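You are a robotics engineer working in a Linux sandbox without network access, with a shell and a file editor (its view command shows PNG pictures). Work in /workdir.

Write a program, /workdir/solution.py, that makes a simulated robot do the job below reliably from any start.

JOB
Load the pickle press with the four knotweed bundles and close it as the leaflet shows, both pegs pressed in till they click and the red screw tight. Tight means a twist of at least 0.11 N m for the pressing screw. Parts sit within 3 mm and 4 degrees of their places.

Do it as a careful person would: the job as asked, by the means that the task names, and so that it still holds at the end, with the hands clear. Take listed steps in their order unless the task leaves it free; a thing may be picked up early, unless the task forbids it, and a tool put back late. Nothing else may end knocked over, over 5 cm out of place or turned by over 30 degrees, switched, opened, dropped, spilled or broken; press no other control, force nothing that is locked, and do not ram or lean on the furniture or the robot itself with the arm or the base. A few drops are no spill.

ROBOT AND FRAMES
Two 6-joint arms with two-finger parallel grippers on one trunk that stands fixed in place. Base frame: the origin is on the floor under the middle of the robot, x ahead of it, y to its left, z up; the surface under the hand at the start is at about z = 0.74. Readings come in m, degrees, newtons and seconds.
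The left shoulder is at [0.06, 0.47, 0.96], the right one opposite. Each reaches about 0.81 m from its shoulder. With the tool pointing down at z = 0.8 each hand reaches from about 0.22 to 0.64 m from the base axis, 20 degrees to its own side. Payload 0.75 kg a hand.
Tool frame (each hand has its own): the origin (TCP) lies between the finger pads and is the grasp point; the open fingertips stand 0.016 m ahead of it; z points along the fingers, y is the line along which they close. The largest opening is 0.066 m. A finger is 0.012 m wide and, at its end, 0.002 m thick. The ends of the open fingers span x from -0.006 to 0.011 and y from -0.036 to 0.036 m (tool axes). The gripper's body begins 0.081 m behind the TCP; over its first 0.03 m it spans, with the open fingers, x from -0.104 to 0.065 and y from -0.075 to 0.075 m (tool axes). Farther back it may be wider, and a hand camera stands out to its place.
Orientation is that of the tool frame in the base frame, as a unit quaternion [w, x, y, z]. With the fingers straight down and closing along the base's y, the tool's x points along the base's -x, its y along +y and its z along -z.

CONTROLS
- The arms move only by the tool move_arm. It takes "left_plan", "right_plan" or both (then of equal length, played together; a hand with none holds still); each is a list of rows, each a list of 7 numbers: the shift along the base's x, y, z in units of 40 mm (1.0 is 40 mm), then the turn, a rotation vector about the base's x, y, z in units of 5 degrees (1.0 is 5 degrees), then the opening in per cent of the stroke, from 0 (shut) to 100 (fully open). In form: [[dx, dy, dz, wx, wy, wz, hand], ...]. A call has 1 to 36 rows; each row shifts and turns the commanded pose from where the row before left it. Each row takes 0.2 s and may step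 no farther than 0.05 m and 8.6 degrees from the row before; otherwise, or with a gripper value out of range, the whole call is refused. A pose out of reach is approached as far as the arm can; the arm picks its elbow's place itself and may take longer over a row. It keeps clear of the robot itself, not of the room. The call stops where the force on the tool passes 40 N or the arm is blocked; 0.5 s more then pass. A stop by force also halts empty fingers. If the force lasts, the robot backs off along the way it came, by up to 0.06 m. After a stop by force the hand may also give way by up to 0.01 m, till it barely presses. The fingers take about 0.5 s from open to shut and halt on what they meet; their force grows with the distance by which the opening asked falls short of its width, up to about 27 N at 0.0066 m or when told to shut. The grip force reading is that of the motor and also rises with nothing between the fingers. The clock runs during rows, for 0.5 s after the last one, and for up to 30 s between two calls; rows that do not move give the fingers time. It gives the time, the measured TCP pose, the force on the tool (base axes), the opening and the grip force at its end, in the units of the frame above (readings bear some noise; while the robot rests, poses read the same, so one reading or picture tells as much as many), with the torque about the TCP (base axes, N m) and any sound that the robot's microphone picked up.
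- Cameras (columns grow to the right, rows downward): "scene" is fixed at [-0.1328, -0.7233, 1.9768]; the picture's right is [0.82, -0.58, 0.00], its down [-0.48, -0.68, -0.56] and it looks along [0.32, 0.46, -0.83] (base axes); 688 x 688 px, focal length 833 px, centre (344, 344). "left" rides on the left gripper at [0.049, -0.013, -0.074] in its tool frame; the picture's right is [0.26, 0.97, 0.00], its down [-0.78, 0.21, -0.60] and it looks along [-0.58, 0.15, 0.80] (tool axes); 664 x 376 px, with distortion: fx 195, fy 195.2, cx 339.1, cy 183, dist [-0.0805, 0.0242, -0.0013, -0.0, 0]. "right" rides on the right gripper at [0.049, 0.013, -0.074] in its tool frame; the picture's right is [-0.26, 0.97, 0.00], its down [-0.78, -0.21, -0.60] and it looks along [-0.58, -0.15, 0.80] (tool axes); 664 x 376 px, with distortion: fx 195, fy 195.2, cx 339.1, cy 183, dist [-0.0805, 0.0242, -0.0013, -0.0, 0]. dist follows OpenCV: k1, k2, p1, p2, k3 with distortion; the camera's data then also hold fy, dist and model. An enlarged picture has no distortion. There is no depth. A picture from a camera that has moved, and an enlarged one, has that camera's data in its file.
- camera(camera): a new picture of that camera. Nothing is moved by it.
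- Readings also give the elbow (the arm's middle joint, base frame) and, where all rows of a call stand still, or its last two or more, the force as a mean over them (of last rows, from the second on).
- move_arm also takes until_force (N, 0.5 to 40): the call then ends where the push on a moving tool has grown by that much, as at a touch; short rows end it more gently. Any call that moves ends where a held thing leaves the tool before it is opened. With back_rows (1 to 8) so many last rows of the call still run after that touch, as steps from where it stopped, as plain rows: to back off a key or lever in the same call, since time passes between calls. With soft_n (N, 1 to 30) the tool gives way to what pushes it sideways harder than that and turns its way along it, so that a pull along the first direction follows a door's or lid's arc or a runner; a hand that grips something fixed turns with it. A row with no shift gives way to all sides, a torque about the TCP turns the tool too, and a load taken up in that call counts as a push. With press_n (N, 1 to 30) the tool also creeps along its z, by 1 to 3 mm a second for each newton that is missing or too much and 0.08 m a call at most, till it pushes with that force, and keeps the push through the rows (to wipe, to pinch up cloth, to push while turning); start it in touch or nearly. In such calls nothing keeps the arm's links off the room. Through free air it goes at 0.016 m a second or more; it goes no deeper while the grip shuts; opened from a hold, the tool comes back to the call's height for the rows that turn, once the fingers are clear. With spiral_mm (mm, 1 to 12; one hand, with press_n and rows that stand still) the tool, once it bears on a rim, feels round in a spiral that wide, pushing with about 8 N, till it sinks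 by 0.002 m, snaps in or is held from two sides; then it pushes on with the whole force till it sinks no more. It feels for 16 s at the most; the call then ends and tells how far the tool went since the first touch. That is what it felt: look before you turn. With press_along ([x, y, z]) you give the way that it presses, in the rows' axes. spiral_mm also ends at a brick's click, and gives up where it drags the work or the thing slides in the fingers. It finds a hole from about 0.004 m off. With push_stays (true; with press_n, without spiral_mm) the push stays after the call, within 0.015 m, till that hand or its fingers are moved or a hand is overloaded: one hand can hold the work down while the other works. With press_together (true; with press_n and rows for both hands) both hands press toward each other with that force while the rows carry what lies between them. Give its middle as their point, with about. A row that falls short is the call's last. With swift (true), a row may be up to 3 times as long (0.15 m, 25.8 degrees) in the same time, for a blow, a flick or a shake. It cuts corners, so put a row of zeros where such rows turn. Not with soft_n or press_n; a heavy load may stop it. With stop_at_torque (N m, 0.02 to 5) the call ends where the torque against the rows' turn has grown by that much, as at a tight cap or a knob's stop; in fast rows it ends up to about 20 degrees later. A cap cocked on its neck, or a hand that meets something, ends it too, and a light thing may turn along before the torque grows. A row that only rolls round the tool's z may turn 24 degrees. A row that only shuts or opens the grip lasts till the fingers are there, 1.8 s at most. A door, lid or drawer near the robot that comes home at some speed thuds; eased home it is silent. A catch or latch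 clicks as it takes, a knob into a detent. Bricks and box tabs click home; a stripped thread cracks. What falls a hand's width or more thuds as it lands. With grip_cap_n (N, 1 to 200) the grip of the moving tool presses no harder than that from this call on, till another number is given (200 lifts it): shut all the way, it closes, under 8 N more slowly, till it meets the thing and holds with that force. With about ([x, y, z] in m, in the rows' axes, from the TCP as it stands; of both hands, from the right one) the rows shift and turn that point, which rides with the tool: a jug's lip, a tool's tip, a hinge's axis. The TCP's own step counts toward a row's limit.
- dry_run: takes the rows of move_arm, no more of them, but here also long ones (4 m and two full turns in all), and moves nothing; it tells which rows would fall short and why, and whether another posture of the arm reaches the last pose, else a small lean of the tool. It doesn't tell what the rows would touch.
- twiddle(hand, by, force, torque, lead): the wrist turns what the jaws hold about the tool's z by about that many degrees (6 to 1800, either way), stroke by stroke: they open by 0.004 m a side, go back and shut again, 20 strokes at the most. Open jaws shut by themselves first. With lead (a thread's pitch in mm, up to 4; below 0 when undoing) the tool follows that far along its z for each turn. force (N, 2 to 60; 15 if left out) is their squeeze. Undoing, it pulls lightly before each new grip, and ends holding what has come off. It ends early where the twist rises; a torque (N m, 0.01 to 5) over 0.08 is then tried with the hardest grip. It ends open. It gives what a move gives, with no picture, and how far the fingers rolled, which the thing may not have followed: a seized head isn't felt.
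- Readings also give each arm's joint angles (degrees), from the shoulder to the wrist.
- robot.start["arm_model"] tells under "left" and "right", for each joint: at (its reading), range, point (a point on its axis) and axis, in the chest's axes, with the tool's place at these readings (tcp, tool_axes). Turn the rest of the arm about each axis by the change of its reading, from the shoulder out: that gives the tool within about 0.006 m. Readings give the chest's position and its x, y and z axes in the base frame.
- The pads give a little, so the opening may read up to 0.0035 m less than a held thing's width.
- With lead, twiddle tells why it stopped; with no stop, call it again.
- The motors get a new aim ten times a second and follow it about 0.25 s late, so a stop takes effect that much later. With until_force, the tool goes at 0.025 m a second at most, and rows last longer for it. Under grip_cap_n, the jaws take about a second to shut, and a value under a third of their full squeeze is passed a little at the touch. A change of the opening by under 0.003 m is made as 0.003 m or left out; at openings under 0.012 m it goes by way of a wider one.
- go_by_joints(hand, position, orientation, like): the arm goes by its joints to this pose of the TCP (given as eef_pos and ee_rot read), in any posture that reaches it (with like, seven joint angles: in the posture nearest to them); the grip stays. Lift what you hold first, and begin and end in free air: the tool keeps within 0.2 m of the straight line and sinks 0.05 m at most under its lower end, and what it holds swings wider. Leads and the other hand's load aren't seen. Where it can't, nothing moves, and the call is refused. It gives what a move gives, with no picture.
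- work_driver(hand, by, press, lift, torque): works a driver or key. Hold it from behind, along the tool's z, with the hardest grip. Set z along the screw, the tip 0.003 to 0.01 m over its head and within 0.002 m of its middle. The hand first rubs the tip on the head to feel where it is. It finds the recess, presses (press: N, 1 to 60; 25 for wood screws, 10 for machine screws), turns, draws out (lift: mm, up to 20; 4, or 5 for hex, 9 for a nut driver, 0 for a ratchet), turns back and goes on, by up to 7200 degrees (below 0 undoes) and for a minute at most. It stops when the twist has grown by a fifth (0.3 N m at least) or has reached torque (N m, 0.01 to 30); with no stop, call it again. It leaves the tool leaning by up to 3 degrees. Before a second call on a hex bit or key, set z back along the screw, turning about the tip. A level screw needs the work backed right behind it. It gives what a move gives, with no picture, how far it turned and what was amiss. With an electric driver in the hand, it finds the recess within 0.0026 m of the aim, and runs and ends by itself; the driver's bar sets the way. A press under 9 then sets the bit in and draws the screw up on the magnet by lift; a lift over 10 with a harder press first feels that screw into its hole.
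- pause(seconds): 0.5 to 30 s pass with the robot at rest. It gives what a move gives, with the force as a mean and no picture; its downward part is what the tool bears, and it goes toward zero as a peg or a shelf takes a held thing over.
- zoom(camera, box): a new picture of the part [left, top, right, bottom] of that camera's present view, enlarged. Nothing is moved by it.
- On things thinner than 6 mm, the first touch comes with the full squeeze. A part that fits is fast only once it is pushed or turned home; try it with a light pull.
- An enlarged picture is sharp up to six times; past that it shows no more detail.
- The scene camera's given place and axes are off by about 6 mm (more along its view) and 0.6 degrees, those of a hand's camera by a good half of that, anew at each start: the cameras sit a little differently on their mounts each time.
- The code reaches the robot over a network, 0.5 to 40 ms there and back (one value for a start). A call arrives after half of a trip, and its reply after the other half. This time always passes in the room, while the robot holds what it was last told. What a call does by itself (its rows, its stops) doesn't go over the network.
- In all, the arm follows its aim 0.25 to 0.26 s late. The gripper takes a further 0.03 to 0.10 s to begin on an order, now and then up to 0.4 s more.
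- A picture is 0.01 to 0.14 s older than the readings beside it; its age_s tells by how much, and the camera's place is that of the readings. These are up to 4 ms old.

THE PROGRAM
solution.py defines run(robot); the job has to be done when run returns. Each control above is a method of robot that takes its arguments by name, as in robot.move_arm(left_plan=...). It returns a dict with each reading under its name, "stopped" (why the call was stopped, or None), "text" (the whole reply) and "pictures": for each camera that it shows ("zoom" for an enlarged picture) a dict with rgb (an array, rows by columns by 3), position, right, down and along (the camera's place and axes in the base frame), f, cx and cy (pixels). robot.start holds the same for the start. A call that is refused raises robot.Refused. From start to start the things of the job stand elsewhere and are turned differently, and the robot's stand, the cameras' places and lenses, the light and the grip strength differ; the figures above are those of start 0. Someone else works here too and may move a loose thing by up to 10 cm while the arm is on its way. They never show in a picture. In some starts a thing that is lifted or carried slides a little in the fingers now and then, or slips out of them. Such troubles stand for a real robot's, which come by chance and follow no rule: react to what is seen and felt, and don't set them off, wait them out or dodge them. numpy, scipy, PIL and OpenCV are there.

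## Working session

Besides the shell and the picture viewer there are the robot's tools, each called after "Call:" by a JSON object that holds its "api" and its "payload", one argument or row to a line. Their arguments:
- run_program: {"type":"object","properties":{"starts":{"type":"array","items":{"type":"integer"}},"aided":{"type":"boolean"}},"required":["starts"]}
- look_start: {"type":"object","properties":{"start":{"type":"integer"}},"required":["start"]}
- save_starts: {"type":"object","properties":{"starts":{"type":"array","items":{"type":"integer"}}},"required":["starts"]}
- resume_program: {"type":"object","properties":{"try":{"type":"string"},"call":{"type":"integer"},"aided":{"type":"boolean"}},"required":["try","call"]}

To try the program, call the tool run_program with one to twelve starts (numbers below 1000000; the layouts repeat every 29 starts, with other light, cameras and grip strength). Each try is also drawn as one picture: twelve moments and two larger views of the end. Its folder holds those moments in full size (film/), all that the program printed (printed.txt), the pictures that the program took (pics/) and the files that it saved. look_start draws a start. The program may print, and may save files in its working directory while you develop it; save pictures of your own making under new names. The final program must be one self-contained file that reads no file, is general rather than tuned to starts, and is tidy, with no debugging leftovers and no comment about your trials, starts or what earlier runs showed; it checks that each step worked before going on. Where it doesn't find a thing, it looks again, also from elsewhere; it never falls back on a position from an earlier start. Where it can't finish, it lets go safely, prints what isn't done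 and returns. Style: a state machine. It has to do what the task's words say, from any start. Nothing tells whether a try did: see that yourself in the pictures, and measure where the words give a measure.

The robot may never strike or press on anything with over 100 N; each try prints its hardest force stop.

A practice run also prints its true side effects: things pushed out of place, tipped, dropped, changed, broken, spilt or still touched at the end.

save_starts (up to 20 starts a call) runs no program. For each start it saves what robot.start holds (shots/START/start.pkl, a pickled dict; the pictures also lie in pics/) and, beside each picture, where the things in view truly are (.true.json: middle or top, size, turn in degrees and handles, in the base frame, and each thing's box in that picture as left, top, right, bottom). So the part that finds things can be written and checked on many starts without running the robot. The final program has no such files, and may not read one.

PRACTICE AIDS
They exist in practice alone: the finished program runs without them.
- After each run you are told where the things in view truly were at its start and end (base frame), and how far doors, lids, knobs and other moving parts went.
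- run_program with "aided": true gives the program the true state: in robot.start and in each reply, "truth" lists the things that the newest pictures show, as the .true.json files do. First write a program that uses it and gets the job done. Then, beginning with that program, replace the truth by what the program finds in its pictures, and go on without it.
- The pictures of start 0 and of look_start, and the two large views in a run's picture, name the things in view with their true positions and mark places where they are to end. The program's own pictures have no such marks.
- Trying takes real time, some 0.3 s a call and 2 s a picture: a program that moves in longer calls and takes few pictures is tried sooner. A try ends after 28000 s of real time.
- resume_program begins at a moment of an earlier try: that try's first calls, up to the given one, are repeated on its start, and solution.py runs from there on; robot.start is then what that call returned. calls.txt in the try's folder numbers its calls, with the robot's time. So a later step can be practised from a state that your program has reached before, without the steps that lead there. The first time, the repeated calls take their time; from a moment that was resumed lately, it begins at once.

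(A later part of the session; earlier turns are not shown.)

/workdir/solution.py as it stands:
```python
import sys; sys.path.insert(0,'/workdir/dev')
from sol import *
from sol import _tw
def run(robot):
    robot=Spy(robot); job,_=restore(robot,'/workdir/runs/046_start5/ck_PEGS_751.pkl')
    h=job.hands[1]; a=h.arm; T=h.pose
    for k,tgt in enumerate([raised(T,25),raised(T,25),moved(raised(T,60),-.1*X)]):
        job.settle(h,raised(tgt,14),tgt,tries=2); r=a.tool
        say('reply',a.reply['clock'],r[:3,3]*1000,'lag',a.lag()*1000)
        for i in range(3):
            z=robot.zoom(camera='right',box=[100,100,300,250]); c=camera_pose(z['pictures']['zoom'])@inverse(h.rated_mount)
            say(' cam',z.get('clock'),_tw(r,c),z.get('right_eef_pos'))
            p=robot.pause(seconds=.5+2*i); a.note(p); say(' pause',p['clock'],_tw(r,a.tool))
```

```bash
cd /workdir; cat src/h_skills.py
```

```text
# ---------------------------------------------------------------- handling things

class Worker:
    """Finds, takes, carries and sets down the things on the table."""

    def __init__(self, robot, things):
        self.robot, self.things = robot, things
        self.hands = [Hand(robot, side) for side in ("left", "right")]
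        self.scene = Camera(robot, "scene", camera_pose(robot.start["pictures"]["scene"]))
        self.eyes = Eyes([self.scene, *self.hands], things)
        self.map = self.eyes.map
        self.parked, self.blocked_spots = set(), []
        self.fumbles, self.chance = 0, np.random.default_rng(0)

    def other(self, hand):
        return self.hands[1 - self.hands.index(hand)]

    def station(self):
        """The frame on the table midway between the boards, with its y towards the bundle board."""
        left, right = (next(thing.pose[:3, 3] for thing in self.things if thing.shape is shape) for shape in BOARDS)
        return pose(align(Y, (left - right) * [1, 1, 0]), np.r_[(left + right)[:2] / 2, TABLE])

    def room(self, *ignored):
        """The room for planning with both arms folded away, and without some things."""
        obstacles = [(ROBOT_BODY, np.eye(4))]
        if all(thing.known for thing in self.things if thing.shape in BOARDS):
            obstacles.append((NEXT_TABLE, self.station()))
        for thing in self.things:
            if not isinstance(thing.root, Hand) and thing not in ignored and thing.root not in ignored:
                at = thing.pose if thing.known else thing.last_seen if thing.local is None else None
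                obstacles += [] if at is None else [(thing.shape, at)]
        return Room(obstacles)

    def room_for(self, hand):
        """All that is in a hand's way just now."""
        other = self.other(hand)
        return Room(self.room().obstacles + other.obstacles(other.pose) + other.burden(other.pose))

    def clearances(self, hand, tools, room=None):
        """The least gap that a hand and its load would have at some tool poses; minus infinity out of reach."""
        gaps = np.full(len(tools), -np.inf)
        within = hand.arm.slack(hand.arm.postures(hand.as_read(tools))) > -3
        opening = max(hand.arm.width, hand.arm.opening)
        gaps[within] = (room or self.room_for(hand)).clearance(tools[within], opening, hand.load_points())
        return gaps

    # -- moving

    def check(self, hand, got_through=True):
        """Make sure after a move that it was not stopped and that the load is still there."""
        load = hand.load
        if load and hand.arm.width < max(0.9 * hand.grasp.width - 6 * MM, 0.5 * MM):
            self.map.forget(load)
            hand.load, load.last_seen[2, 3] = None, TABLE + load.shape.rest[2, 3]
            raise Setback(f"the {load.name} slipped out of the fingers")
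        if not got_through:
            raise Setback(f"the {hand.name} arm was held back: {hand.arm.trouble}")

    def line(self, hand, target):
        self.check(hand, hand.arm.line(hand.as_read(target)))

    def settle(self, hand, start, target, **limits):
        self.check(hand, hand.arm.settle(hand.as_read(start), hand.as_read(target), **limits))

    def retreat(self, hand):
        """Draw a hand out from among things, upwards or backwards."""
        back, options = -hand.pose[:3, 2], []
        for way in (UP, unit(UP + back), back):
            tools = np.array([moved(hand.pose, mm * MM * way) for mm in range(0, 121, 10)])
            gaps = np.minimum(self.clearances(hand, tools), 14 * MM)
            end = gaps.argmax()
            options.append((gaps[end] + 3 * np.minimum(gaps[:end + 1], MM).sum() - 3 * MM * (end + 1), end, tools[end]))
        _, end, target = max(options, key=lambda option: option[0])
        if end:
            self.line(hand, target)

    def travel(self, hand, target):
        self.parked.discard(hand)
        try:
            corners = free_way(self.room_for(hand), hand, target)
        except Setback:
            self.retreat(hand)
            corners = free_way(self.room_for(hand), hand, target)
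        self.check(hand, hand.arm.follow(corners + corners[-1:] * 2))

    def park(self, hand):
        """Fold an arm back, off the table and out of the scene camera's way."""
        if hand not in self.parked:
            inward = -np.sign(hand.arm.shoulder[1])
            rest = moved(spin(UP, 80 * inward) @ DOWN, hand.arm.shoulder + [0.03, 0.23 * inward, 0.04])
            self.travel(hand, hand.true(rest))
            self.parked.add(hand)

    # -- looking

    def look(self, hand, thing):
        """See a loose thing from where a hand is. If it is no longer in its place, look round for it."""
        if self.eyes.observe(hand, thing):
            return
        middle = thing.pose[:2, 3]
        self.map.forget(thing)
        self.eyes.search(hand, [thing], np.array([middle - 0.13, middle + 0.13]))
        raise Setback(f"the {thing.name} is not where it was")

    def face(self, hand, thing, near, toll=2.0):
        """Go to a free pose about a working pose from which a hand sees a thing well; toll weighs its distance."""
        across = unit(near[:3, 1] * [1, 1, 0])
        offsets = np.array([up * UP + side * across + ahead * np.cross(UP, across) for up in (0, 0.03, 0.07, 0.12)
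                            for side in np.linspace(-0.1, 0.1, 5) for ahead in np.linspace(-0.12, 0.12, 7)])
        tools = np.array([moved(near, offset) for offset in offsets])
        free = self.clearances(hand, tools) > 6 * MM
        if not free.any():
            raise Setback(f"the {hand.name} hand has nowhere to look from")
        merits = self.eyes.shares(hand, tools[free], thing, thing.pose) - toll * norm(offsets[free])
        self.travel(hand, tools[free][merits.argmax()])

    def posts(self, hand, point, room):
        """Free poses from which an empty hand's camera bears on a point, and how awkward each is."""
        bearing = np.degrees(np.arctan2(*(point - hand.arm.shoulder)[1::-1]))
        options = [(abs(swing) / 300 + abs(slope - 42) / 100 + distance / 500,
                    moved(spin(UP, bearing + swing) @ spin(Y, slope - 75) @ DOWN, point)
                    @ spin(Y, -15) @ shift(z=-distance - 74) @ spin(Y, 15) @ shift(-49, 0, 74))
                   for swing in range(-60, 61, 20) for slope in (30, 42, 54) for distance in (150, 190, 240)]
        costs, tools = (np.array(part) for part in zip(*options))
        hand.arm.opening = Arm.OPEN
        free = self.clearances(hand, tools, room) > 35 * MM
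        return tools[free], costs[free]

    def overlook(self, spot):
        """Bring the nearer free hand to where it sees a spot on the table. Returns that hand, or None."""
        for hand in sorted(self.hands, key=lambda hand: norm(hand.arm.shoulder[:2] - spot)):
            if not hand.load:
                self.park(self.other(hand))
                tools, costs = self.posts(hand, np.r_[spot, TABLE + 0.04], self.room_for(hand))
                if len(tools):
                    whim = self.chance.uniform(0, 0.12 * self.fumbles, len(costs))
                    self.travel(hand, tools[(costs + whim - 3 * tools[:, 2, 3]).argmin()])
                    return hand
        return None

    def inspect(self, thing):
        """Take a fresh look at a loose thing from near by."""
        hand = self.overlook(thing.pose[:2, 3])
        self.map.loosen(thing, spread(3, 3))
        if hand:
            self.look(hand, thing)

    def find(self):
        """Look for all things whose places are not known: with the scene camera, then from the hands."""
        def missing():
            return [thing for thing in self.things if thing.local is None]

        if not missing():
            return
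        for hand in self.hands:
            if not hand.load:
                self.park(hand)
        leniency = min(0.1 + 0.02 * self.fumbles, 0.25)
        if self.eyes.search(self.scene, missing(), WORK_AREA, leniency):
            return
        spots = [thing.last_seen[:2, 3] for thing in missing() if thing.last_seen is not None]
        if any(thing.shape is BUNDLE for thing in missing()):
            spots += [(0.55, 0.4), (0.36, 0.4), (0.42, 0.05), (0.55, -0.3), (0.36, -0.4)]
        else:
            spots += [(0.55, -0.3), (0.36, -0.4), (0.42, 0.05), (0.55, 0.4), (0.36, 0.4)]
        for spot in np.array(spots):
            hand = self.overlook(spot)
            if hand and self.eyes.search(hand, missing(), np.clip([spot - 0.22, spot + 0.22], *WORK_AREA), leniency):
                return
        raise Setback("not found: " + ", ".join(thing.name for thing in missing()))

    # -- taking and letting go

    def take(self, plan, thing):
        """Pick a thing up as planned, and see how it lies in the fingers."""
        hand, grasp = plan.hand, plan.grasp

        def tool(back):
            return backed(thing.pose @ grasp.tool, back)

        self.park(self.other(hand))
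        self.retreat(hand)
        hand.arm.grip(grasp.opening)
        thing.misses.append((hand, grasp))
        self.face(hand, thing, tool(70), 1.5)
        self.look(hand, thing)
        self.travel(hand, tool(45))
        self.settle(hand, tool(45), tool(28), within=2 * MM, tries=2)
        self.look(hand, thing)
        self.settle(hand, tool(32), tool(18), within=MM, tries=4)
        self.line(hand, tool(0))
        if norm(hand.arm.lag()) > 4 * MM:
            self.line(hand, tool(45))
            self.map.loosen(thing, spread((4, 4, 1), (1, 1, 6)))
            raise Setback(f"the fingers met something on the way to the {thing.name}")
        self.eyes.observe(hand, thing)
        seen = inverse(hand.pose) @ thing.pose
        width = hand.arm.grip(0)
        if not -4.5 * MM < width - grasp.width < 4 * MM or width < 0.5 * MM:
            hand.arm.grip(grasp.opening)
            self.line(hand, tool(45))
            self.map.loosen(thing, spread((8, 8, 1), (2, 2, 10)))
            raise Setback(f"the fingers did not close on the {thing.name} as they should")
        thing.misses.pop()
        planned = inverse(grasp.tool)
        hand.grasp, self.fumbles = copy(grasp), 0
        self.hold(hand, thing, nudged(planned, twist_to(planned, seen) * [1, 0, 1, 0, 1, 0]))
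        self.line(hand, raised(hand.pose, 25))
        self.see_load(hand, hand)
        if gap(planned, thing.local)[1] < 9:
            hand.grasp.tool = inverse(thing.local)

    def hold(self, hand, thing, local):
        """Note that the fingers have closed on a thing, about at a pose in the tool frame."""
        play = 1.2 + 0.04 / thing.shape.radius
        self.map.enter(thing, hand.pose @ local, spread((1, 0.5, 1), play, hand.pose), beside=hand, carrier=hand)
        hand.load = thing

    def see_load(self, camera, hand):
        """Measure how a hand's load lies in its fingers. Tells whether the camera could make it out."""
        self.map.loosen(hand.load, spread(0.15, 0.2))
        return self.eyes.observe(camera, hand.load)

    def lower(self, hand, target, heights, give=3.0):
        """Go down through some heights (mm) over a tool pose till something holds the hand up. Tells its height."""
        sag = min(-hand.arm.lag()[2], 0)
        for height in heights:
            self.line(hand, raised(target, height))
            if -hand.arm.lag()[2] - sag > give * MM:
                break
        return (hand.pose[2, 3] - target[2, 3]) / MM

    def release(self, hand):
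        """Open the fingers a little. The load stays on the map as a loose thing."""
        self.map.enter(hand.load, hand.load.pose, spread(0, 0), beside=hand.load)
        hand.load = None
        hand.arm.grip(hand.grasp.width + RELEASE)

    def let_go(self, hand):
        tool = hand.pose
        self.release(hand)
        self.line(hand, backed(tool, 45))

    def stages(self, thing, xs=range(-130, 121, 42), ys=range(-480, 481, 48), step=30):
        """Poses in which a thing would lie flat and free on the table or a board."""
        shape, station, found = thing.shape, self.station(), []
        for x in xs:
            for y in ys:
                for yaw in range(0, shape.period, step):
                    at = station @ shift(x, y) @ spin(UP, yaw) @ shape.rest
                    outline = apply(at, grown(shape.skin, 10 * MM))
                    heights = self.eyes.support(outline)
                    if (np.ptp(heights) == 0 and apply(inverse(station), outline)[:, 0].min() > -0.17
                            and all(norm(at[:2, 3] - spot) > 0.025 for spot in self.blocked_spots)):
                        found.append(moved(at, UP * (heights[0] - TABLE)))
        found = np.reshape(found, (-1, 4, 4))
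        leeway = self.room(thing).leeway(apply(found, shape.skin))
        found = found[leeway >= min(18 * MM, leeway.max(initial=0) - 4 * MM)]
        return np.vstack([found, found @ spin(UP, 180)]) if shape.period == 180 else found

    def set_down(self, hand, goal):
        """Lay the load down at a free place."""
        thing = hand.load

        def tool(height):
            return raised(goal @ inverse(thing.local), height)

        self.park(self.other(hand))
        self.travel(hand, tool(32))
        self.see_load(hand, hand)
        self.settle(hand, tool(32), tool(18), within=2 * MM, tries=2)
        self.see_load(hand, hand)
        if self.lower(hand, tool(0), (8, 4, 0, -3, -6, -9, -12)) > 5 + len(self.blocked_spots):
            self.blocked_spots.append(goal[:2, 3])
            self.line(hand, tool(32))
            raise Setback(f"the {thing.name} met something on the way down")
        self.map.loosen(thing, spread((0, 0, 2), 0))
        self.map.touch(thing, goal[2, 3])
        self.let_go(hand)
        thing.local = pose(goal[:3, :3], np.r_[thing.pose[:2, 3], goal[2, 3]])
        self.map.loosen(thing, spread((3, 3, 0.5), (1, 1, 4)))

    def onward(self, hand, goals, lift, surcharges=0):
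        """The plan for putting a load, as it now lies in the fingers, at one of some goals."""
        hand.grasp.tool = inverse(hand.load.local)
        planner = Planner(self.room(), [hand], [hand.grasp])
        planner.misfits[:] = 0
        return planner.direct(0, planner.puts(goals, lift, surcharges))

    def put_aside(self, hand):
        """Set a load down near the middle of the table."""
        stages = self.stages(hand.load)
        plan = self.onward(hand, stages, 32, 8 * norm(stages[:, :2, 3] - self.station()[:2, 3]))
        if np.isinf(plan.cost):
            raise Setback(f"there is no place to put the {hand.load.name} down")
        self.set_down(hand, stages[plan.choice])

    def first_leg(self, thing, goals, lift, surcharges):
        """How best to take a loose thing towards one of some goals, and where to set it down on the way, if at all."""
        for grasps in (GRASPS[thing.shape], [grasp.narrowed() for grasp in GRASPS[thing.shape]]):
            planner = Planner(self.room(thing), self.hands, grasps)
            takes, puts = planner.takes(thing), planner.puts(goals, lift, surcharges)
            plan = planner.direct(takes, puts)
            if plan.cost >= 9 and np.isfinite(takes).any():
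                stages = self.stages(thing)
                relay = planner.relay(takes, puts, stages, 30 + 50 * norm(stages[:, :2, 3] - goals[0, :2, 3]))
                if relay.cost + 1 < plan.cost:
                    return relay, stages[relay.choice]
            if np.isfinite(plan.cost):
                return plan, None
        self.inspect(thing)
        raise Setback(f"no hand can bring the {thing.name} to its place")

    def fetch(self, thing, goals, lift, surcharges=0):
        """Get a thing into a hand that can put it at one of some goals, by way of the table if need be."""
        for hand in self.hands:
            if hand.load is thing and self.fumbles < 3:
                self.see_load(hand, hand)
                plan = self.onward(hand, goals, lift, surcharges)
                if plan.cost < 12:
                    return plan
            if hand.load:
                self.put_aside(hand)
        for _ in range(3):
            plan, stage = self.first_leg(thing, goals, lift, surcharges)
            self.take(plan, thing)
            if stage is None:
                return plan
            self.set_down(plan.hand, stage)
        raise Setback(f"the {thing.name} does not come to lie handily")
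```

```bash
cd /workdir; sed -n 1,270p src/i_job.py
```

```text
# ---------------------------------------------------------------- the job

class Seat:
    """A place in the tub's frame (mm), with the poses in which a part may be brought there.

    entry: how far over the seat the part first meets the press; drops: heights from which it may be let fall
    """

    def __init__(self, x, z, entry, yaws=(0, 180), drops=(0,)):
        self.at, self.entry = shift(x, 0, z), entry
        self.poses = np.array([shift(x, 0, z + drop) @ spin(UP, yaw) for drop in drops for yaw in yaws])
        self.surcharges = 0.12 * np.repeat(drops, len(yaws))


ALL_ROUND = range(0, 360, 15)
GRID_SEAT = Seat(0, 4, 62)
BUNDLE_SEATS = [Seat(x, 21.7, 58, drops=(3, 6, 9, 14)) for x in (60.5, -60.5, 23, -23)]
PLATE_SEAT = Seat(0, 35.4, 31)
RIM_SEAT = Seat(0, 60.5, 5.5)
PEG_SEATS = [Seat(x, 78, 15.8, ALL_ROUND) for x in (LUG, -LUG)]
SCREW_SEAT = Seat(0, 108.5, 17.6, ALL_ROUND)
WING_GRASPS = [Grasp((0, 0, 0.6), 7, 56, 66, yaw) for yaw in (90, -90)]
FINGERTIP_GRASPS = [Grasp((0, 0, 7.5), 0, 0, 0, yaw, lean) for yaw in range(0, 360, 30) for lean in (-24, -12, 0, 12, 24)]
THREAD_PITCH = 4 * MM
TIGHT = 0.17


class State(Enum):
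    SURVEY = "find the parts"
    TUB = "stand the tub within easy reach"
    GRID = "put the grid into the tub"
    BUNDLES = "lay the four bundles on the grid"
    PLATE = "put the plate on the bundles"
    LID = "put the lid on"
    PEGS = "press both pegs in till they click"
    SCREW = "put the screw into the lid"
    TIGHTEN = "tighten the screw"
    CLEAR = "take the hands away"
    DONE = "nothing"


class PressJob(Worker):
    """Each state's handler does one piece of work and returns the next state, or raises a Setback.

    A part counts as fitted once it has the tub as its carrier.
    """

    PATIENCE = 16

    def __init__(self, robot):
        self.tub, self.lid = Thing("tub", TUB), Thing("lid", LID)
        self.grid, self.plate, self.screw = Thing("grid", GRID), Thing("plate", PLATE), Thing("screw", SCREW)
        self.bundles = [Thing("bundle", BUNDLE) for _ in BUNDLE_SEATS]
        self.pegs = [Thing("peg", PEG) for _ in PEG_SEATS]
        super().__init__(robot, [
            Thing("leaflet", LEAFLET), Thing("press board", PRESS_BOARD), Thing("bundle board", BUNDLE_BOARD),
            self.tub, self.lid, self.grid, self.plate, self.screw, *self.bundles, *self.pegs])
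        self.calibrated, self.clicked = set(), set()
        self.handlers = {
            State.SURVEY: self.survey, State.TUB: self.place_tub, State.GRID: self.fit_grid,
            State.BUNDLES: self.fit_bundle, State.PLATE: self.fit_plate, State.LID: self.fit_lid,
            State.PEGS: self.fit_peg, State.SCREW: self.fit_screw, State.TIGHTEN: self.tighten,
            State.CLEAR: self.clear}

    def run(self):
        state, setbacks = State.SURVEY, 0
        while state is not State.DONE and setbacks < self.PATIENCE:
            try:
                if setbacks:
                    self.recover()
                if state not in (State.SURVEY, State.CLEAR):
                    self.find()
                state, setbacks = self.handlers[state](), 0
            except (Setback, self.robot.Refused, np.linalg.LinAlgError) as trouble:
                print(f"Trying to {state.value}: {trouble}")
                setbacks += 1
                self.fumbles += not isinstance(trouble, Slide)
        if state is State.DONE:
            print("The press is loaded and closed, both pegs have clicked and the screw is tight.")
        else:
            self.give_up(state)

    def recover(self):
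        """Get clear after a setback, in which the tub may have been nudged."""
        if self.tub.known and self.tub.carrier is None:
            self.map.loosen(self.tub, spread((4, 4, 0), (0, 0, 2.5)))
        for hand in self.hands:
            if hand not in self.parked:
                with suppress(Setback):
                    self.retreat(hand)

    def give_up(self, state):
        for hand in self.hands:
            for _ in range(3):
                with suppress(Setback, self.robot.Refused):
                    if hand.load:
                        self.put_aside(hand)
                    self.park(hand)
        states = list(State)
        print("Not done: " + "; ".join(left.value for left in states[states.index(state):-2]))

    # -- steps common to all parts

    def loose(self, things):
        """Those things that are not fitted yet; if one of them is in a hand or in the tub, just that one."""
        things = [thing for thing in things if thing.carrier is not self.tub]
        return [thing for thing in things if thing.carrier
                or (abs(self.in_tub(thing)[:2, 3]) < [0.11, 0.054]).all()][:1] or things

    def in_tub(self, thing):
        return inverse(self.tub.pose) @ thing.pose

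    def vacant(self, seats, things):
        return [seat for seat in seats
                if not any(thing.carrier is self.tub and gap(thing.local, seat.at)[0] < 12 * MM for thing in things)]

    def easiest(self, things, seat):
        """The thing that is most easily brought to a seat."""
        def cost(thing):
            planner = Planner(self.room(thing), self.hands, GRASPS[thing.shape])
            takes = planner.takes(thing)
            return min(planner.direct(takes, puts).cost, 12 + takes.min())

        if len(things) == 1:
            return things[0]
        puts = Planner(self.room(), self.hands, GRASPS[things[0].shape]).puts(
            self.tub.pose @ seat.poses, seat.entry + 25, seat.surcharges)
        return min(things, key=cost)

    def over(self, hand, goal, height):
        """The tool pose that holds the load some mm over a pose in the tub's frame."""
        return raised(self.tub.pose @ goal @ inverse(hand.load.local), height)

    def post_watcher(self, hand, tool):
        """Bring the other hand to where it sees the tub, and the load with the tool at a pose. Returns that hand."""
        watcher, at = self.other(hand), tool @ hand.load.local
        obstacles = hand.obstacles(tool)
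        middle = (at[:3, 3] + apply(self.tub.pose, RIM_SEAT.at[:3, 3]) / 2) / 1.5
        tools, costs = self.posts(watcher, middle, Room(self.room_for(watcher).obstacles + obstacles + hand.burden(tool)))
        if len(tools) == 0:
            return None
        rays = unit(at[:3, 3] - (tools @ watcher.mount)[:, :3, 3])
        merits = (self.eyes.shares(watcher, tools, hand.load, at, obstacles)
                  + 1.5 * self.eyes.shares(watcher, tools, self.tub, self.tub.pose)
                  + np.minimum(norm(np.cross(rays, unit(at[:3, 3] - (tool @ hand.mount)[:3, 3]))), 0.85)
                  + 0.4 * np.minimum(abs(rays @ tool[:3, 1]), 0.5))
        self.travel(watcher, tools[(merits - costs).argmax()])
        self.look(watcher, self.tub)
        return watcher

    def see_tub(self, camera):
        """Bring a camera into step with the tub, by its rim and by the grid while that is in sight."""
        bare = self.grid.carrier is self.tub and self.plate.carrier is not self.tub
        return any([self.eyes.observe(camera, thing) for thing in [self.tub] + [self.grid] * bare])

    def sight(self, hand, watcher=None, hole=None):
        """Measure the load against the tub, or against a hole in it, with both hands' cameras."""
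        cameras = [camera for camera in (watcher, hand) if camera]
        if hole is not None:
            there = [self.eyes.pinpoint(camera, self.tub, apply(self.tub.pose, hole)) for camera in cameras]
        else:
            there = [hand.load is self.lid or self.see_tub(camera) for camera in cameras]
        if not any(there):
            raise Setback("the tub is not to be seen")
        if not any([self.see_load(camera, hand) for camera in cameras]):
            raise Setback(f"the {hand.load.name} is not to be made out in the fingers")

    def hover(self, hand, watcher, goal, height, tolerance, hole=None):
        """Hold the load lined up (within a tolerance, mm) some mm over a pose in the tub's frame."""
        thing = hand.load
        marks = thing.shape.bounds if hole is None else np.array([thing.shape.points[:, 2].min() * UP, 0 * UP])
        for attempt in range(7):
            level = height + (0 if attempt else 9)
            self.settle(hand, self.over(hand, goal, level + 14), self.over(hand, goal, level), tries=min(2 + attempt, 4))
            self.sight(hand, watcher, hole)
            distance, angle = gap(inverse(hand.grasp.tool), thing.local)
            if distance > 5 * MM or angle > 7:
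                raise Slide(f"the {thing.name} has slid in the fingers")
            misses = (apply(self.in_tub(thing), marks) - apply(goal, marks)) / MM - level * UP
            if (attempt or tolerance > 2) and abs(misses * [1, 1, 0.3]).max() < tolerance * (0.85 + 0.15 * attempt):
                return
        raise Setback(f"the {thing.name} could not be lined up")

    def bring(self, thing, seat, margin, tolerance, hole=None):
        """Fetch a thing and hold it a margin (mm) short of entering at its seat.

        Returns the hand, the watching hand if there is one, and the pose aimed at in the tub's frame.
        """
        plan = self.fetch(thing, self.tub.pose @ seat.poses, seat.entry + 25, seat.surcharges)
        hand, goal = plan.hand, seat.poses[plan.choice]
        height = seat.entry + margin - (goal[2, 3] - seat.at[2, 3]) / MM
        watcher = None if thing.shape is BUNDLE else self.post_watcher(hand, self.over(hand, goal, height))
        if not watcher:
            self.park(self.other(hand))
        if thing is not self.lid or not watcher:
            self.face(hand, self.tub, self.over(hand, goal, height + 20))
            self.look(hand, self.tub)
        self.travel(hand, self.over(hand, goal, height + 25))
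        self.hover(hand, watcher, goal, height, tolerance, hole)
        return hand, watcher, goal

    def enter_tub(self, hand, goal, heights):
        """Lower the load into the tub through some heights (mm) over its goal."""
        if self.lower(hand, self.over(hand, goal, 0), heights) > heights[-1] + 4:
            self.line(hand, raised(hand.pose, 15))
            raise Setback(f"the {hand.load.name} caught on the tub")

    def sits(self, thing, hand, seat, within):
        """Look at a part that was let go at its seat. Tells whether it is within (mm, degrees) of it."""
        local = self.in_tub(thing)
        flat = moved(spin(UP, yaw_of(local)), np.r_[local[:2, 3], seat.at[2, 3]])
        self.map.enter(thing, self.tub.pose @ flat, spread((1.5, 1.5, 0.5), (0.7, 0.7, 1.5)), self.tub, self.tub)
        self.map.loosen(self.tub, spread((1, 1, 0), (0, 0, 0.6)))
        if not (self.see_tub(hand) and self.eyes.observe(hand, thing)):
            return False
        distance, angle = min((gap(thing.local, seat.at @ spin(UP, yaw)) for yaw in (0, 180)), key=lambda off: off[1])
        return distance < within[0] * MM and angle < within[1]

    def review(self, thing, hand, seat, within):
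        """Count a part as fitted if it is seen to sit in its place."""
        self.face(hand, thing, hand.pose)
        if not self.sits(thing, hand, seat, within):
            self.map.enter(thing, thing.pose, spread(1, 1), beside=thing)
            raise Setback(f"the {thing.name} does not sit in its place")

    def fit_flat(self, thing, seat):
        """Put the grid or the plate into the tub, down to where it rests."""
        hand, _, goal = self.bring(thing, seat, 11, 1.1)
        self.enter_tub(hand, goal, seat.entry - np.array([0, 6, 14]))
        self.see_load(hand, hand)
        if angle_between(self.in_tub(thing)[:3, 2], UP) > 5:
            raise Setback(f"the {thing.name} is askew")
        heights = [height for height in (34, 20, 10, 4, 0, -3, -6, -9) if height < seat.entry - 14]
        if self.lower(hand, self.over(hand, goal, 0), heights) > 6:
            raise Setback(f"the {thing.name} stuck on the way down")
        self.let_go(hand)
        self.review(thing, hand, seat, (4.5, 3.5))

    # -- states

    def survey(self):
        for hand in self.hands:
            if hand not in self.calibrated:
                if not hand.calibrate() and self.fumbles < 4:
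                    self.line(hand, moved(hand.pose, 0.025 * X))
                    raise Setback(f"the {hand.name} camera could not make out its fingers")
                self.calibrated.add(hand)
        self.find()
        return State.TUB

    def efforts(self, sites):
        """How awkward the rest of the job would be with the tub at each of some sites."""
        home = pose(at=TABLE * UP)
        steps = [(self.grid, GRID_SEAT), *zip(self.bundles, BUNDLE_SEATS), (self.plate, PLATE_SEAT),
                 (self.lid, RIM_SEAT), *zip(self.pegs, PEG_SEATS), (self.screw, SCREW_SEAT)]
        wings = np.array([SCREW_SEAT.at @ spin(UP, yaw) @ WING_GRASPS[0].tool for yaw in (0, 120, 240)])
        total = np.minimum(2 * np.min([strain(hand, sites[:, None] @ wings, 50) for hand in self.hands], (0, 2)), 60)
        total += 10 * np.exp(-self.room(self.tub).leeway(apply(sites, TUB.skin)) / (25 * MM))
        for thing, seat in steps:
            planner = Planner(Room([(TUB, home)]), self.hands, GRASPS[thing.shape])
            takes = np.minimum(Planner(self.room(thing), self.hands, planner.grasps).takes(thing), 8)
            goals = seat.poses[-2:] if len(seat.poses) < 12 else seat.poses[::2]
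            fits = np.array([planner.misfits[g] + planner.place_cost(home @ goals[0], g) if np.isfinite(misfit)
                             else np.inf for g, misfit in enumerate(planner.misfits)])
            usable = np.isfinite(fits)
            tools = sites[:, None, None] @ goals[:, None] @ planner.tools[usable]
            costs = [strain(hand, tools, seat.entry + 25) + (fits + take)[usable] for hand, take in zip(self.hands, takes)]
            total += np.minimum(np.min(costs, (0, 2, 3)), 30)
```

```bash
cd /workdir; sed -n 270,520p src/i_job.py; cat dev/build.py; cat dev/hook.py
```

```text
            total += np.minimum(np.min(costs, (0, 2, 3)), 30)
        return total

    def place_tub(self):
        tub = self.tub
        sites = self.stages(tub, range(-110, 81, 27), range(-90, 91, 30), 20)
        sites = sites[:len(sites) // 2]
        efforts = self.efforts(np.vstack([tub.pose[None], sites]))
        extra = efforts - efforts.min()
        if tub.carrier is None and extra[0] < 6:
            return State.GRID
        sites = np.vstack([sites, sites @ spin(UP, 180)])
        plan = self.fetch(tub, sites, 32, np.tile(extra[1:], 2))
        self.set_down(plan.hand, sites[plan.choice])
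        self.face(plan.hand, tub, plan.hand.pose)
        self.look(plan.hand, tub)
        return State.GRID

    def fit_grid(self):
        self.fit_flat(self.grid, GRID_SEAT)
        return State.BUNDLES

    def fit_bundle(self):
        seats, bundles = self.vacant(BUNDLE_SEATS, self.bundles), self.loose(self.bundles)
        if not seats:
            return State.PLATE
        seat = seats[0]
        if bundles[0].carrier is None and len(bundles) == 1:
            x = self.in_tub(bundles[0])[0, 3]
            seat = min(seats, key=lambda seat: abs(seat.at[0, 3] - x)) if abs(x) < 0.08 else seat
        bundle = self.easiest(bundles, seat)
        hand, _, goal = self.bring(bundle, seat, 7, 2.5)
        self.enter_tub(hand, goal, (44, 28, 14))
        self.sight(hand)
        for tries_left in (3, 2, 1, 0):
            self.settle(hand, self.over(hand, goal, 9), self.over(hand, goal, 0.5), within=0.8 * MM, tries=4)
            reading = hand.arm.poses(hand.arm.goal)
            self.let_go(hand)
            self.map.loosen(self.grid, spread((0.3, 0.3, 0), (0, 0, 0.2)))
            self.face(hand, bundle, hand.pose, 1.0)
            if self.sits(bundle, hand, seat, (2.0, 3.0) if tries_left else (2.8, 3.8)):
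                return State.BUNDLES
            self.map.enter(bundle, bundle.pose, spread(0.3, 0.3), beside=bundle)
            if not (tries_left and self.grip_again(hand, bundle, hand.true(reading))):
                break
            goal = pose(goal[:3, :3], seat.at[:3, 3] + MM * UP)
        raise Setback("the bundle does not sit in its place")

    def grip_again(self, hand, thing, tool):
        """Take hold of a thing once more from the pose in which it was let go, if it still lies there."""
        distance, angle = gap(inverse(hand.grasp.tool), inverse(tool) @ thing.pose)
        if distance > 7 * MM or angle > 9:
            return False
        self.travel(hand, backed(tool, 45))
        self.settle(hand, backed(tool, 40), backed(tool, 24), tries=4)
        self.line(hand, raised(tool, -1.5))
        if hand.arm.grip(0) < hand.grasp.width - 6 * MM:
            hand.arm.grip(hand.grasp.width + RELEASE)
            self.line(hand, backed(tool, 45))
            return False
        self.hold(hand, thing, inverse(hand.pose) @ thing.pose)
        return True

    def fit_plate(self):
        self.fit_flat(self.plate, PLATE_SEAT)
        return State.LID

    def lid_is_down(self):
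        """Whether all of the lid's lip has sunk into the tub."""
        corners = apply(self.in_tub(self.lid), block(79, 49, (0, 0)))
        return corners[:, 2].max() < RIM_SEAT.at[2, 3] + 2.7 * MM

    def fit_lid(self):
        tub, lid = self.tub, self.lid
        hand, watcher, goal = self.bring(lid, RIM_SEAT, 10, 1.3)
        self.line(hand, self.over(hand, goal, 5))
        for _ in range(3):
            hand.arm.feel(-hand.local[2, :3], 8, 4)
            self.check(hand)
            self.map.loosen(lid, spread(0.5, 1))
            self.sight(hand, watcher)
            if self.lid_is_down():
                break
        else:
            self.map.loosen(tub, spread((7, 7, 0), (0, 0, 3)))
            self.line(hand, raised(hand.pose, 30))
            self.travel(hand, moved(hand.pose, 0.13 * unit((hand.arm.shoulder - hand.pose[:3, 3]) * [1, 1, 0])))
            raise Setback("the lid did not sink into the tub")
        self.let_go(hand)
        self.map.loosen(lid, spread(1, 0.7))
        seen = [self.eyes.observe(camera, lid) for camera in (watcher, hand) if camera]
        if not (any(seen) and self.lid_is_down()):
            raise Setback("the lid does not sit in its place")
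        level = moved(spin(UP, yaw_of(lid.pose @ inverse(goal))), np.r_[lid.pose[:2, 3], tub.pose[2, 3]])
        self.map.enter(tub, level, spread((1, 1, 1.5), 0.7), beside=lid)
        tub.shape = LIDDED_TUB
        self.things.remove(lid)
        return State.PEGS

    def plug(self, thing, seat):
        """Bring a peg or the screw to its hole and put its tip in. Returns what bring does."""
        hole = seat.at[:3, 3] + (seat.entry * MM + thing.shape.points[:, 2].min()) * UP
        hand, watcher, goal = self.bring(thing, seat, 5, 0.7, hole)
        for _ in range(3):
            heights = seat.entry - np.array([0, 3, 6, 9])
            if self.lower(hand, self.over(hand, goal, 0), heights) < seat.entry - 3.5:
                return hand, watcher, goal
            self.hover(hand, watcher, goal, seat.entry + 5, 0.7, hole)
        raise Setback(f"the {thing.name} did not find its hole")

    def push_till_click(self, hand, target, start):
        """Push down from a height (mm) over a tool pose, harder and harder. Tells whether a click was heard."""
        hand.arm.heard = ""
        for height in np.arange(start, -20, -3.0):
            self.line(hand, raised(target, height))
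            if "snap" in hand.arm.heard or "click" in hand.arm.heard or hand.arm.lag()[2] < -17 * MM:
                break
        hand.arm.resync()
        return "snap" in hand.arm.heard or "click" in hand.arm.heard

    def stand_in_hole(self, thing, seat, hand, watcher):
        """Let go of a peg or the screw in its hole, and see that it stands there."""
        self.let_go(hand)
        local = self.in_tub(thing)
        upright = moved(spin(UP, yaw_of(local)), np.r_[seat.at[:2, 3], local[2, 3]])
        self.map.enter(thing, self.tub.pose @ upright, spread((0.7, 0.7, 2.5), 2.5), beside=self.tub, carrier=self.tub)
        self.map.loosen(self.tub, spread((3, 3, 0), (0, 0, 2)))
        seen = [self.eyes.observe(camera, self.tub) and self.eyes.observe(camera, thing)
                for camera in (watcher, hand) if camera]
        return any(seen) and gap(thing.local, seat.at)[0] < 12 * MM

    def press_peg(self, peg):
        """Press a peg that stands in its hole home with the fingertips."""
        planner = Planner(self.room(peg), self.hands, FINGERTIP_GRASPS)
        costs = planner.takes(peg)
        if np.isinf(costs.min()):
            raise Setback("no hand can press on the peg")
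        h, g = np.unravel_index(costs.argmin(), costs.shape)
        hand, tips = self.hands[h], planner.tools[g]
        self.park(self.other(hand))
        self.face(hand, self.tub, raised(peg.pose @ tips, 50))
        self.look(hand, self.tub)
        hand.arm.grip(2 * MM)
        self.travel(hand, raised(peg.pose @ tips, 26))
        self.look(hand, self.tub)
        self.settle(hand, raised(peg.pose @ tips, 24), raised(peg.pose @ tips, 10))
        clicked = self.push_till_click(hand, peg.pose @ tips, 0)
        depth = (peg.pose @ tips)[2, 3] - hand.pose[2, 3]
        self.line(hand, raised(hand.pose, 45))
        peg.local = moved(peg.local, -depth * UP)
        self.map.loosen(peg, spread((0.5, 0.5, 2), 1))
        self.map.loosen(self.tub, spread((3, 3, 0), (0, 0, 2)))
        self.look(hand, self.tub)
        if not clicked and not (self.eyes.observe(hand, peg) and peg.local[2, 3] < PEG_SEATS[0].at[2, 3] + 2 * MM):
            raise Setback("the peg did not click")
        self.clicked.add(peg)

    def fit_peg(self):
        standing = [peg for peg in self.pegs if peg.carrier is self.tub and peg not in self.clicked]
        seats = self.vacant(PEG_SEATS, self.pegs)
        if standing:
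            self.press_peg(standing[0])
        elif seats:
            peg = self.easiest(self.loose(self.pegs), seats[0])
            hand, watcher, goal = self.plug(peg, seats[0])
            if self.push_till_click(hand, self.over(hand, goal, 0), seats[0].entry - 12):
                self.clicked.add(peg)
            if not self.stand_in_hole(peg, seats[0], hand, watcher) and peg not in self.clicked:
                self.map.forget(peg)
                raise Setback("the peg does not stand in its hole")
        return State.PEGS if standing or seats else State.SCREW

    def fit_screw(self):
        hand, watcher, goal = self.plug(self.screw, SCREW_SEAT)
        if self.lower(hand, self.over(hand, goal, 0), (5, 2, -1, -4, -7), give=4) > 5:
            raise Setback("the screw stuck in its hole")
        hand.arm.resync()
        if not self.stand_in_hole(self.screw, SCREW_SEAT, hand, watcher):
            self.map.forget(self.screw)
            raise Setback("the screw does not stand in its hole")
        return State.TIGHTEN

    def screw_axis(self):
        return self.tub.pose @ moved(spin(UP, yaw_of(self.screw.local)), self.screw.local[2, 3] * UP)

    def tighten(self):
        """Turn the screw by its wings, half a turn at a time, till it holds against the twist."""
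        tub, screw = self.tub, self.screw
        options = [(strain(hand, self.screw_axis() @ grasp.tool, 50), hand, grasp.tool) for hand in self.hands
                   for grasp in WING_GRASPS
                   if -166 < hand.arm.postures(hand.as_read(self.screw_axis() @ grasp.tool))[5] < 16]
        if not options:
            raise Setback("no hand reaches the screw from above")
        _, hand, wings = min(options, key=lambda option: option[0])
        arm = hand.arm
        self.park(self.other(hand))
        self.retreat(hand)
        arm.grip(Arm.OPEN)
        self.face(hand, tub, raised(self.screw_axis() @ wings, 50))
        self.look(hand, tub)
        self.travel(hand, raised(self.screw_axis() @ wings, 42))
        self.look(hand, tub)
        self.map.loosen(screw, spread((0.3, 0.3, 1), (0.5, 0.5, 3)))
        if not self.eyes.observe(hand, screw):
            raise Setback("the screw is not to be made out")
        self.settle(hand, raised(self.screw_axis() @ wings, 36), raised(self.screw_axis() @ wings, 21))
        push = 2 * MM
        for _ in range(14):
            self.line(hand, self.screw_axis() @ wings)
            if abs(arm.grip(0) - 55.5 * MM) > 3 * MM:
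                arm.grip(Arm.OPEN)
                raise Setback("the fingers did not close on the screw's wings")
            start, before = arm.posture[5], tub.pose
            held = inverse(hand.pose) @ screw.pose
            degrees = min(180, 140 - start)
            tight = arm.twist(arm.commanded @ shift(x=2.6), degrees, THREAD_PITCH * degrees / 360 + push, TIGHT)
            at = hand.pose @ held
            arm.grip(Arm.OPEN)
            self.map.loosen(tub, spread((2, 2, 0), (0, 0, 5)))
            self.look(hand, tub)
            along = (yaw_of(before) - yaw_of(tub.pose) + 180) % 360 - 180
            sunk = THREAD_PITCH * (arm.posture[5] - start - along) / 360
            screw.local = moved(spin(UP, yaw_of(inverse(tub.pose) @ at)), (screw.local[2, 3] - sunk) * UP)
            self.map.loosen(screw, spread((0.3, 0.3, 1), (0.5, 0.5, 2)))
            self.eyes.observe(hand, screw)
            if tight and screw.local[2, 3] < SCREW_SEAT.at[2, 3] - 7 * MM:
                self.line(hand, raised(hand.pose, 45))
                return State.CLEAR
            push = min(push + 4 * MM * (along > 5), 10 * MM)
            wings = wings if arm.posture[5] < 16 else spin(UP, 180) @ wings
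            self.check(hand, arm.follow([arm.postures(hand.as_read(raised(self.screw_axis() @ wings, 3)))]))
        raise Setback("the screw does not get tight")

    def clear(self):
        for hand in self.hands:
            self.park(hand)
        return State.DONE


def run(robot):
    PressJob(robot).run()
import glob,sys
src=''.join(open(f).read() for f in sorted(glob.glob('/workdir/src/?_*.py')))
if 'final' in sys.argv: open('/workdir/solution.py','w').write(src)
else:
    open('/workdir/dev/sol.py','w').write(src+'\n\n'+open('/workdir/dev/hook.py').read())
    exp=[a for a in sys.argv[1:] if a.endswith('.py')]
    open('/workdir/solution.py','w').write("import sys; sys.path.insert(0,'/workdir/dev')\nfrom sol import *\n"+(open(exp[0]).read() if exp else 'run=dev_run\n'))
"""development logging: wraps robot and some methods; exec'd in the solution's namespace"""
import os, time, pickle, builtins
np.set_printoptions(precision=2,suppress=True,linewidth=170)
class Dev:
    truth={}; keys=set(); n=0; calls=0; clock=0; log=None; keep=True; t0=time.time()
def say(*a):
    if Dev.log is None: Dev.log=open('dev.txt','w')
    builtins.print('[%d %.0f]'%(Dev.calls,Dev.clock),*a,file=Dev.log,flush=True)
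KIND={'pickle press tub':TUB,'drain grid':GRID,'pressing plate':PLATE,'pickle press lid':LID,'knotweed bundle':BUNDLE,'locking peg':PEG,'pressing screw':SCREW,'knotweed bundle board':BUNDLE_BOARD,'pickle press board':PRESS_BOARD,'pickle press leaflet':LEAFLET}
def truth_pose(t):
    sh=KIND[t['name']]; R=spin(UP,t['yaw'])
    if t['tilt']>45 and sh is not BUNDLE: R=R@spin(X,t['tilt'])
    T=moved(R,np.array(t['centre']))
    if sh is BUNDLE or (sh is PEG and t['tilt']>45): return T
    if sh is PEG: return T@shift(z=8)
    if sh is SCREW: return T@shift(z=15.5)
    return T@shift(z=-t['size'][2]*500)
def versus(shape,at):
    shape=TUB if shape is LIDDED_TUB else shape
    c=[truth_pose(t) for t in Dev.truth.get(shape,[])]
    if not c: return ''
    T=min(c,key=lambda T:norm(T[:3,3]-at[:3,3])); p=at@shift(z=-8) if shape is PEG and T[2,2]>.99 and at[2,2]<.5 else at
    return 'err %s yaw %.1f'%(((p[:3,3]-T[:3,3])*1000).round(1),(yaw_of(at)-yaw_of(T)+90)%180-90)
class Spy:
    def __init__(s,r): s.r=r; s.start=r.start; s.Refused=r.Refused; s.take(r.start)
    def take(s,r):
        Dev.clock=r.get('clock',Dev.clock); new={}
        for t in r.get('truth') or []:
            if t['name'] in KIND: new.setdefault(KIND[t['name']],[]).append(t)
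        for k,v in new.items():
            old=[o for o in Dev.truth.get(k,[]) if all(norm(np.subtract(o['centre'],t['centre']))>.015 for t in v)]
            Dev.truth[k]=(v+old)[:{BUNDLE:4,PEG:2}.get(k,1)]
        if r.get('stopped'): say('STOP',r['stopped'])
        if 'out of reach' in r.get('text',''): say('REACH',[l for l in r['text'].split('\n') if 'out of reach' in l][0][-150:])
        for k in r:
            if k not in Dev.keys and not any(x in k for x in ('times','allow','mean force','stopped in')): Dev.keys.add(k); Dev.calls and say('KEY',k,str(r[k])[:200])
        for l in r.get('text','').split('\n'):
            if any(x in l.lower() for x in ('sound','click','thud','crack','micro','hear')): say('SOUND',l[:200])
        return r
    def __getattr__(s,n):
        def f(**k):
            r=getattr(s.r,n)(**k); Dev.calls+=1; return s.take(r)
        return f
def snap(view,items,tag):
    im=view.rgb[...,::-1].copy()
    im[(view.hidden>0)&((np.add.outer(np.arange(im.shape[0]),np.arange(im.shape[1]))%12)==0)]=(160,60,0)
    for sh,T,col in items:
        P,n,hole=view.outline(sh,T,4)
        for x,y in np.round(view.pixels(P)).astype(int): im[y:y+2,x:x+1]=col
    os.makedirs('v',exist_ok=True); cv2.imwrite('v/%04d_%s.jpg'%(Dev.calls,tag.replace(' ','_')),im,[1,88])
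def wrap_method(cls,name,after):
    old=getattr(cls,name)
    def new(self,*a,**k):
        r=old(self,*a,**k); after(self,r,*a,**k); return r
    setattr(cls,name,new)
def _m(self,fit,camera,thing,expected,prior,span,swing,*a,**k):
    Dev.lastfit,Dev.lastexp,Dev.lastprior=fit,expected,prior
    if fit is None: return say(' measure',camera.name,thing.name,'not in view')
    say(' measure %s %s span %.0f/%.0f match %.2f mk %.2f shown %.2f surp %.1f'%(camera.name,thing.name,span*1000,swing,fit.match,fit.marked,fit.shown,fit.surprise),(fit.twist*np.r_[[1000]*3,[57.3]*3]).round(1),versus(thing.shape,fit.pose))
    if Dev.keep and not thing.known: snap(fit.view,[(thing.shape,expected,(0,200,255)),(thing.shape,fit.pose,(0,0,255))],camera.name+'_'+thing.name)
wrap_method(Eyes,'measure',_m)
def dump(name,v,shape,**k):
    os.makedirs('o',exist_ok=True)
    pickle.dump(dict(png=cv2.imencode('.png',v.rgb)[1],hidden=np.packbits(v.hidden),focal=v.focal,centre=v.centre,camera=v.camera,blockers=v.blockers,shape=[n for n,x in _SH.items() if x is shape][0],exp=Dev.lastexp,prior=Dev.lastprior,truth=Dev.truth.get(TUB if shape is LIDDED_TUB else shape),**k),open('o/%04d_%s.pkl'%(Dev.calls,name.replace(' ','_')),'wb'))
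def _cf(s,r,cam,t,at):
    say('examine',t.name,'%.2f'%r[0],at[:3,3].round(3))
    if Dev.lastfit is not None and Dev.lastfit.match>.5: dump('c_%s_%s'%(cam.name,t.name),Dev.lastfit.view,t.shape,found=Dev.lastfit.pose,result=r[0])
wrap_method(Eyes,'examine',_cf)
wrap_method(Eyes,'adopt',lambda s,r,c,t,*a: say('FOUND',c.name,t.name,t.pose[:3,3].round(3),versus(t.shape,t.pose)))
wrap_method(Eyes,'candidates',lambda s,r,*a: say('cands',np.array([x[0] for x in r[:8]]),'t %.0f'%(time.time()-Dev.t0)))
wrap_method(Hand,'calibrate',lambda s,r: say('calib',s.name,r,(twist_to(s.rated_mount,s.mount)*np.r_[[1000]*3,[57.3]*3]).round(2)))
_SH={n:v for n,v in list(globals().items()) if isinstance(v,Shape)}
def checkpoint(obj,tag):
    class P(pickle.Pickler):
        def persistent_id(s,o):
            if isinstance(o,Spy): return 'robot'
            if isinstance(o,Shape): return [n for n,v in _SH.items() if v is o][0]
    with open('ck_%s_%d.pkl'%(tag,Dev.calls),'wb') as f: P(f).dump((obj,Dev.calls,Dev.truth))
def restore(robot,path):
    class U(pickle.Unpickler):
        def persistent_load(s,p): return robot if p=='robot' else _SH[p]
    obj,Dev.calls,Dev.truth=U(open(path,'rb')).load(); return obj
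def rel(tub,t):
    T=inverse(tub.pose)@t.pose
    return '%s yaw %.1f tilt %.1f'%((T[:3,3]*1000).round(1),(yaw_of(T)+90)%180-90,angle_between(T[:3,2],UP))
def _tw(a,b): return (twist_to(a,b)*np.r_[[1000]*3,[57.3]*3]).round(1)
wrap_method(Arm,'grip',lambda s,r,o: say('grip',s.side,'%.1f -> %.1f'%(o*1000,r*1000),s.reply[s.side+'_grasp_force']))
wrap_method(Worker,'line',lambda s,r,h,t: say('line',h.name,h.pose[:3,3].round(4)*1000,'lag',(h.arm.lag()*1000).round(1),'F',h.arm.force,'w %.1f'%(h.arm.width*1000)))
wrap_method(Worker,'settle',lambda s,r,h,*a,**k: say('settle',h.name,'lag',(h.arm.lag()*1000).round(1),'trim',h.arm.trim.round(1)))
wrap_method(Worker,'travel',lambda s,r,h,t: say('travel',h.name,t[:3,3].round(3),'q',h.arm.posture.round(),'bias',_tw(np.eye(4),h.local)))
wrap_method(Worker,'take',lambda s,r,p,t: say('TOOK',t.name,p.hand.name,'yaw lean roll',p.grasp.yaw,p.grasp.lean,p.grasp.roll,'cost %.1f'%p.cost))
wrap_method(Worker,'see_load',lambda s,r,c,h: say('inhand',c.name,r,_tw(inverse(h.grasp.tool),h.load.local)))
def photo(w,name,at,r=.12,tag='photo'):
    cam=w.scene if name=='scene' else [h for h in w.hands if h.name==name][0]
    b=cam.box_around(at+block(1000*r,1000*r,500*r))
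    if b is not None: snap(cam.view(b),[],tag)
def all_things():
    return [Thing(n,s) for n,s in [('leaflet',LEAFLET),('bboard',BUNDLE_BOARD),('pboard',PRESS_BOARD),('tub',TUB),('lid',LID),('grid',GRID),('plate',PLATE),('screw',SCREW)]+[('bundle%d'%i,BUNDLE) for i in range(4)]+[('peg%d'%i,PEG) for i in range(2)]]

_absorb=Map.absorb
def _ab(s,fit,*a): Dev.absorbed=fit; _absorb(s,fit,*a)
Map.absorb=_ab
def _pp(self,r,h,t,p):
    f=Dev.absorbed
    if not r: return say(' pinpoint',h.name,'failed')
    say(' pinpoint %s match %.2f surp %.1f'%(h.name,f.match,f.surprise),(f.twist*np.r_[[1000]*3,[57.3]*3]).round(1))
    if Dev.keep: snap(f.view,[(t.shape,f.pose,(0,0,255))],h.name+'_pin')
wrap_method(Eyes,'pinpoint',_pp)

def _obs(self,r,cam,t):
    if Dev.lastfit is None: return
    f=Dev.absorbed if r else Dev.lastfit
    if f is not Dev.lastfit: say('  refit %s match %.2f surp %.1f'%(t.name,f.match,f.surprise),(f.twist*np.r_[[1000]*3,[57.3]*3]).round(1),versus(t.shape,f.pose))
    if not r: say('  UNSEEN',cam.name,t.name)
    if Dev.keep: snap(f.view,[(t.shape,Dev.lastexp,(0,200,255)),(t.shape,f.pose,(0,0,255))],cam.name+'_'+t.name+('' if r else '_BAD'))
    if not r or f is not Dev.lastfit or f.match<t.shape.fair-.05:
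        dump(cam.name+'_'+t.name,f.view,t.shape,tool=t.carrier.pose if isinstance(t.carrier,Hand) else None)
wrap_method(Eyes,'observe',_obs)
def true_rel(job,t):
    """truth of the nearest such thing in the true tub's frame"""
    if not Dev.truth.get(TUB) or not Dev.truth.get(t.shape): return ''
    tub=truth_pose(Dev.truth[TUB][0]); tub=tub if tub[:3,0]@job.tub.pose[:3,0]>0 else tub@spin(UP,180)
    me=job.in_tub(t); c=min(Dev.truth[t.shape],key=lambda x:norm((inverse(tub)@truth_pose(x))[:3,3]-me[:3,3])); T=inverse(tub)@truth_pose(c)
    return 'TRUE %s yaw %.0f tilt %s'%((T[:3,3]*1000).round(1),(yaw_of(T)+90)%180-90,c['tilt'])
wrap_method(PressJob,'sight',lambda s,r,h,*a: say('SIGHT',h.load.name,rel(s.tub,h.load),true_rel(s,h.load)))
wrap_method(PressJob,'post_watcher',lambda s,r,h,t: say('WATCHER',r and r.name))
wrap_method(PressJob,'efforts',lambda s,r,sites: say('EFFORTS',r[0].round(1),r.min().round(1),sites[r.argmin()][:2,3].round(3),yaw_of(sites[r.argmin()]).round(),'now',sites[0][:2,3].round(3),yaw_of(sites[0]).round(),len(r)))
wrap_method(PressJob,'stand_in_hole',lambda s,r,t,*a: say('STANDS',r,t.name,rel(s.tub,t),true_rel(s,t)))
wrap_method(PressJob,'push_till_click',lambda s,r,*a: say('CLICK',r))
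wrap_method(Arm,'twist',lambda s,r,*a: say('TWIST',r,s.posture.round(),'M',s.moment,'F',s.force))
wrap_method(Arm,'feel',lambda s,r,*a: say('FEEL',s.trouble))
wrap_method(Worker,'lower',lambda s,r,*a,**k: say('lowered %.1f'%r))
wrap_method(Planner,'direct',lambda s,r,*a: say('direct %.1f'%r.cost))
wrap_method(Planner,'relay',lambda s,r,*a: say('relay %.1f'%r.cost))
wrap_method(PressJob,'sits',lambda s,r,t,*a: say('REVIEW',r,t.name,rel(s.tub,t),true_rel(s,t)))
import builtins,traceback
def print(*a): say('PRINT',*a); builtins.print('[%d]'%Dev.calls,*a) if Dev.loud or a[0].startswith(('Not done','The press')) else None
Dev.loud=False; Dev.lastfit=None
def _logged(job,state,f):
    def g():
        say('STATE',state.name,'t %.0f cpu %.0f'%(time.time()-Dev.t0,time.process_time()))
        hs=job.handlers; job.handlers=None; checkpoint((job,state),state.name); job.handlers=hs
        if state is Dev.until: raise SystemExit
        return f()
    return g
Dev.until=None; PressJob.PATIENCE=7
def dev_run(robot,until=None,ck=None):
    robot=Spy(robot); Dev.until=until; first=State.SURVEY
    job=PressJob(robot) if ck is None else None
    if ck: job,first=restore(robot,ck); job.handlers={k:getattr(job,v) for k,v in _HANDLERS.items()}
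    job.handlers={k:_logged(job,k,f) for k,f in job.handlers.items()}
    if ck: job.handlers[State.SURVEY]=lambda: first
    try: job.run()
    except SystemExit: pass
    except Exception: say('CRASH',traceback.format_exc()); builtins.print(traceback.format_exc()[-600:])
    say('END t %.0f cpu %.0f'%(time.time()-Dev.t0,time.process_time()))
_HANDLERS=dict(zip(State,'survey place_tub fit_grid fit_bundle fit_plate fit_lid fit_peg fit_screw tighten clear'.split()))
```

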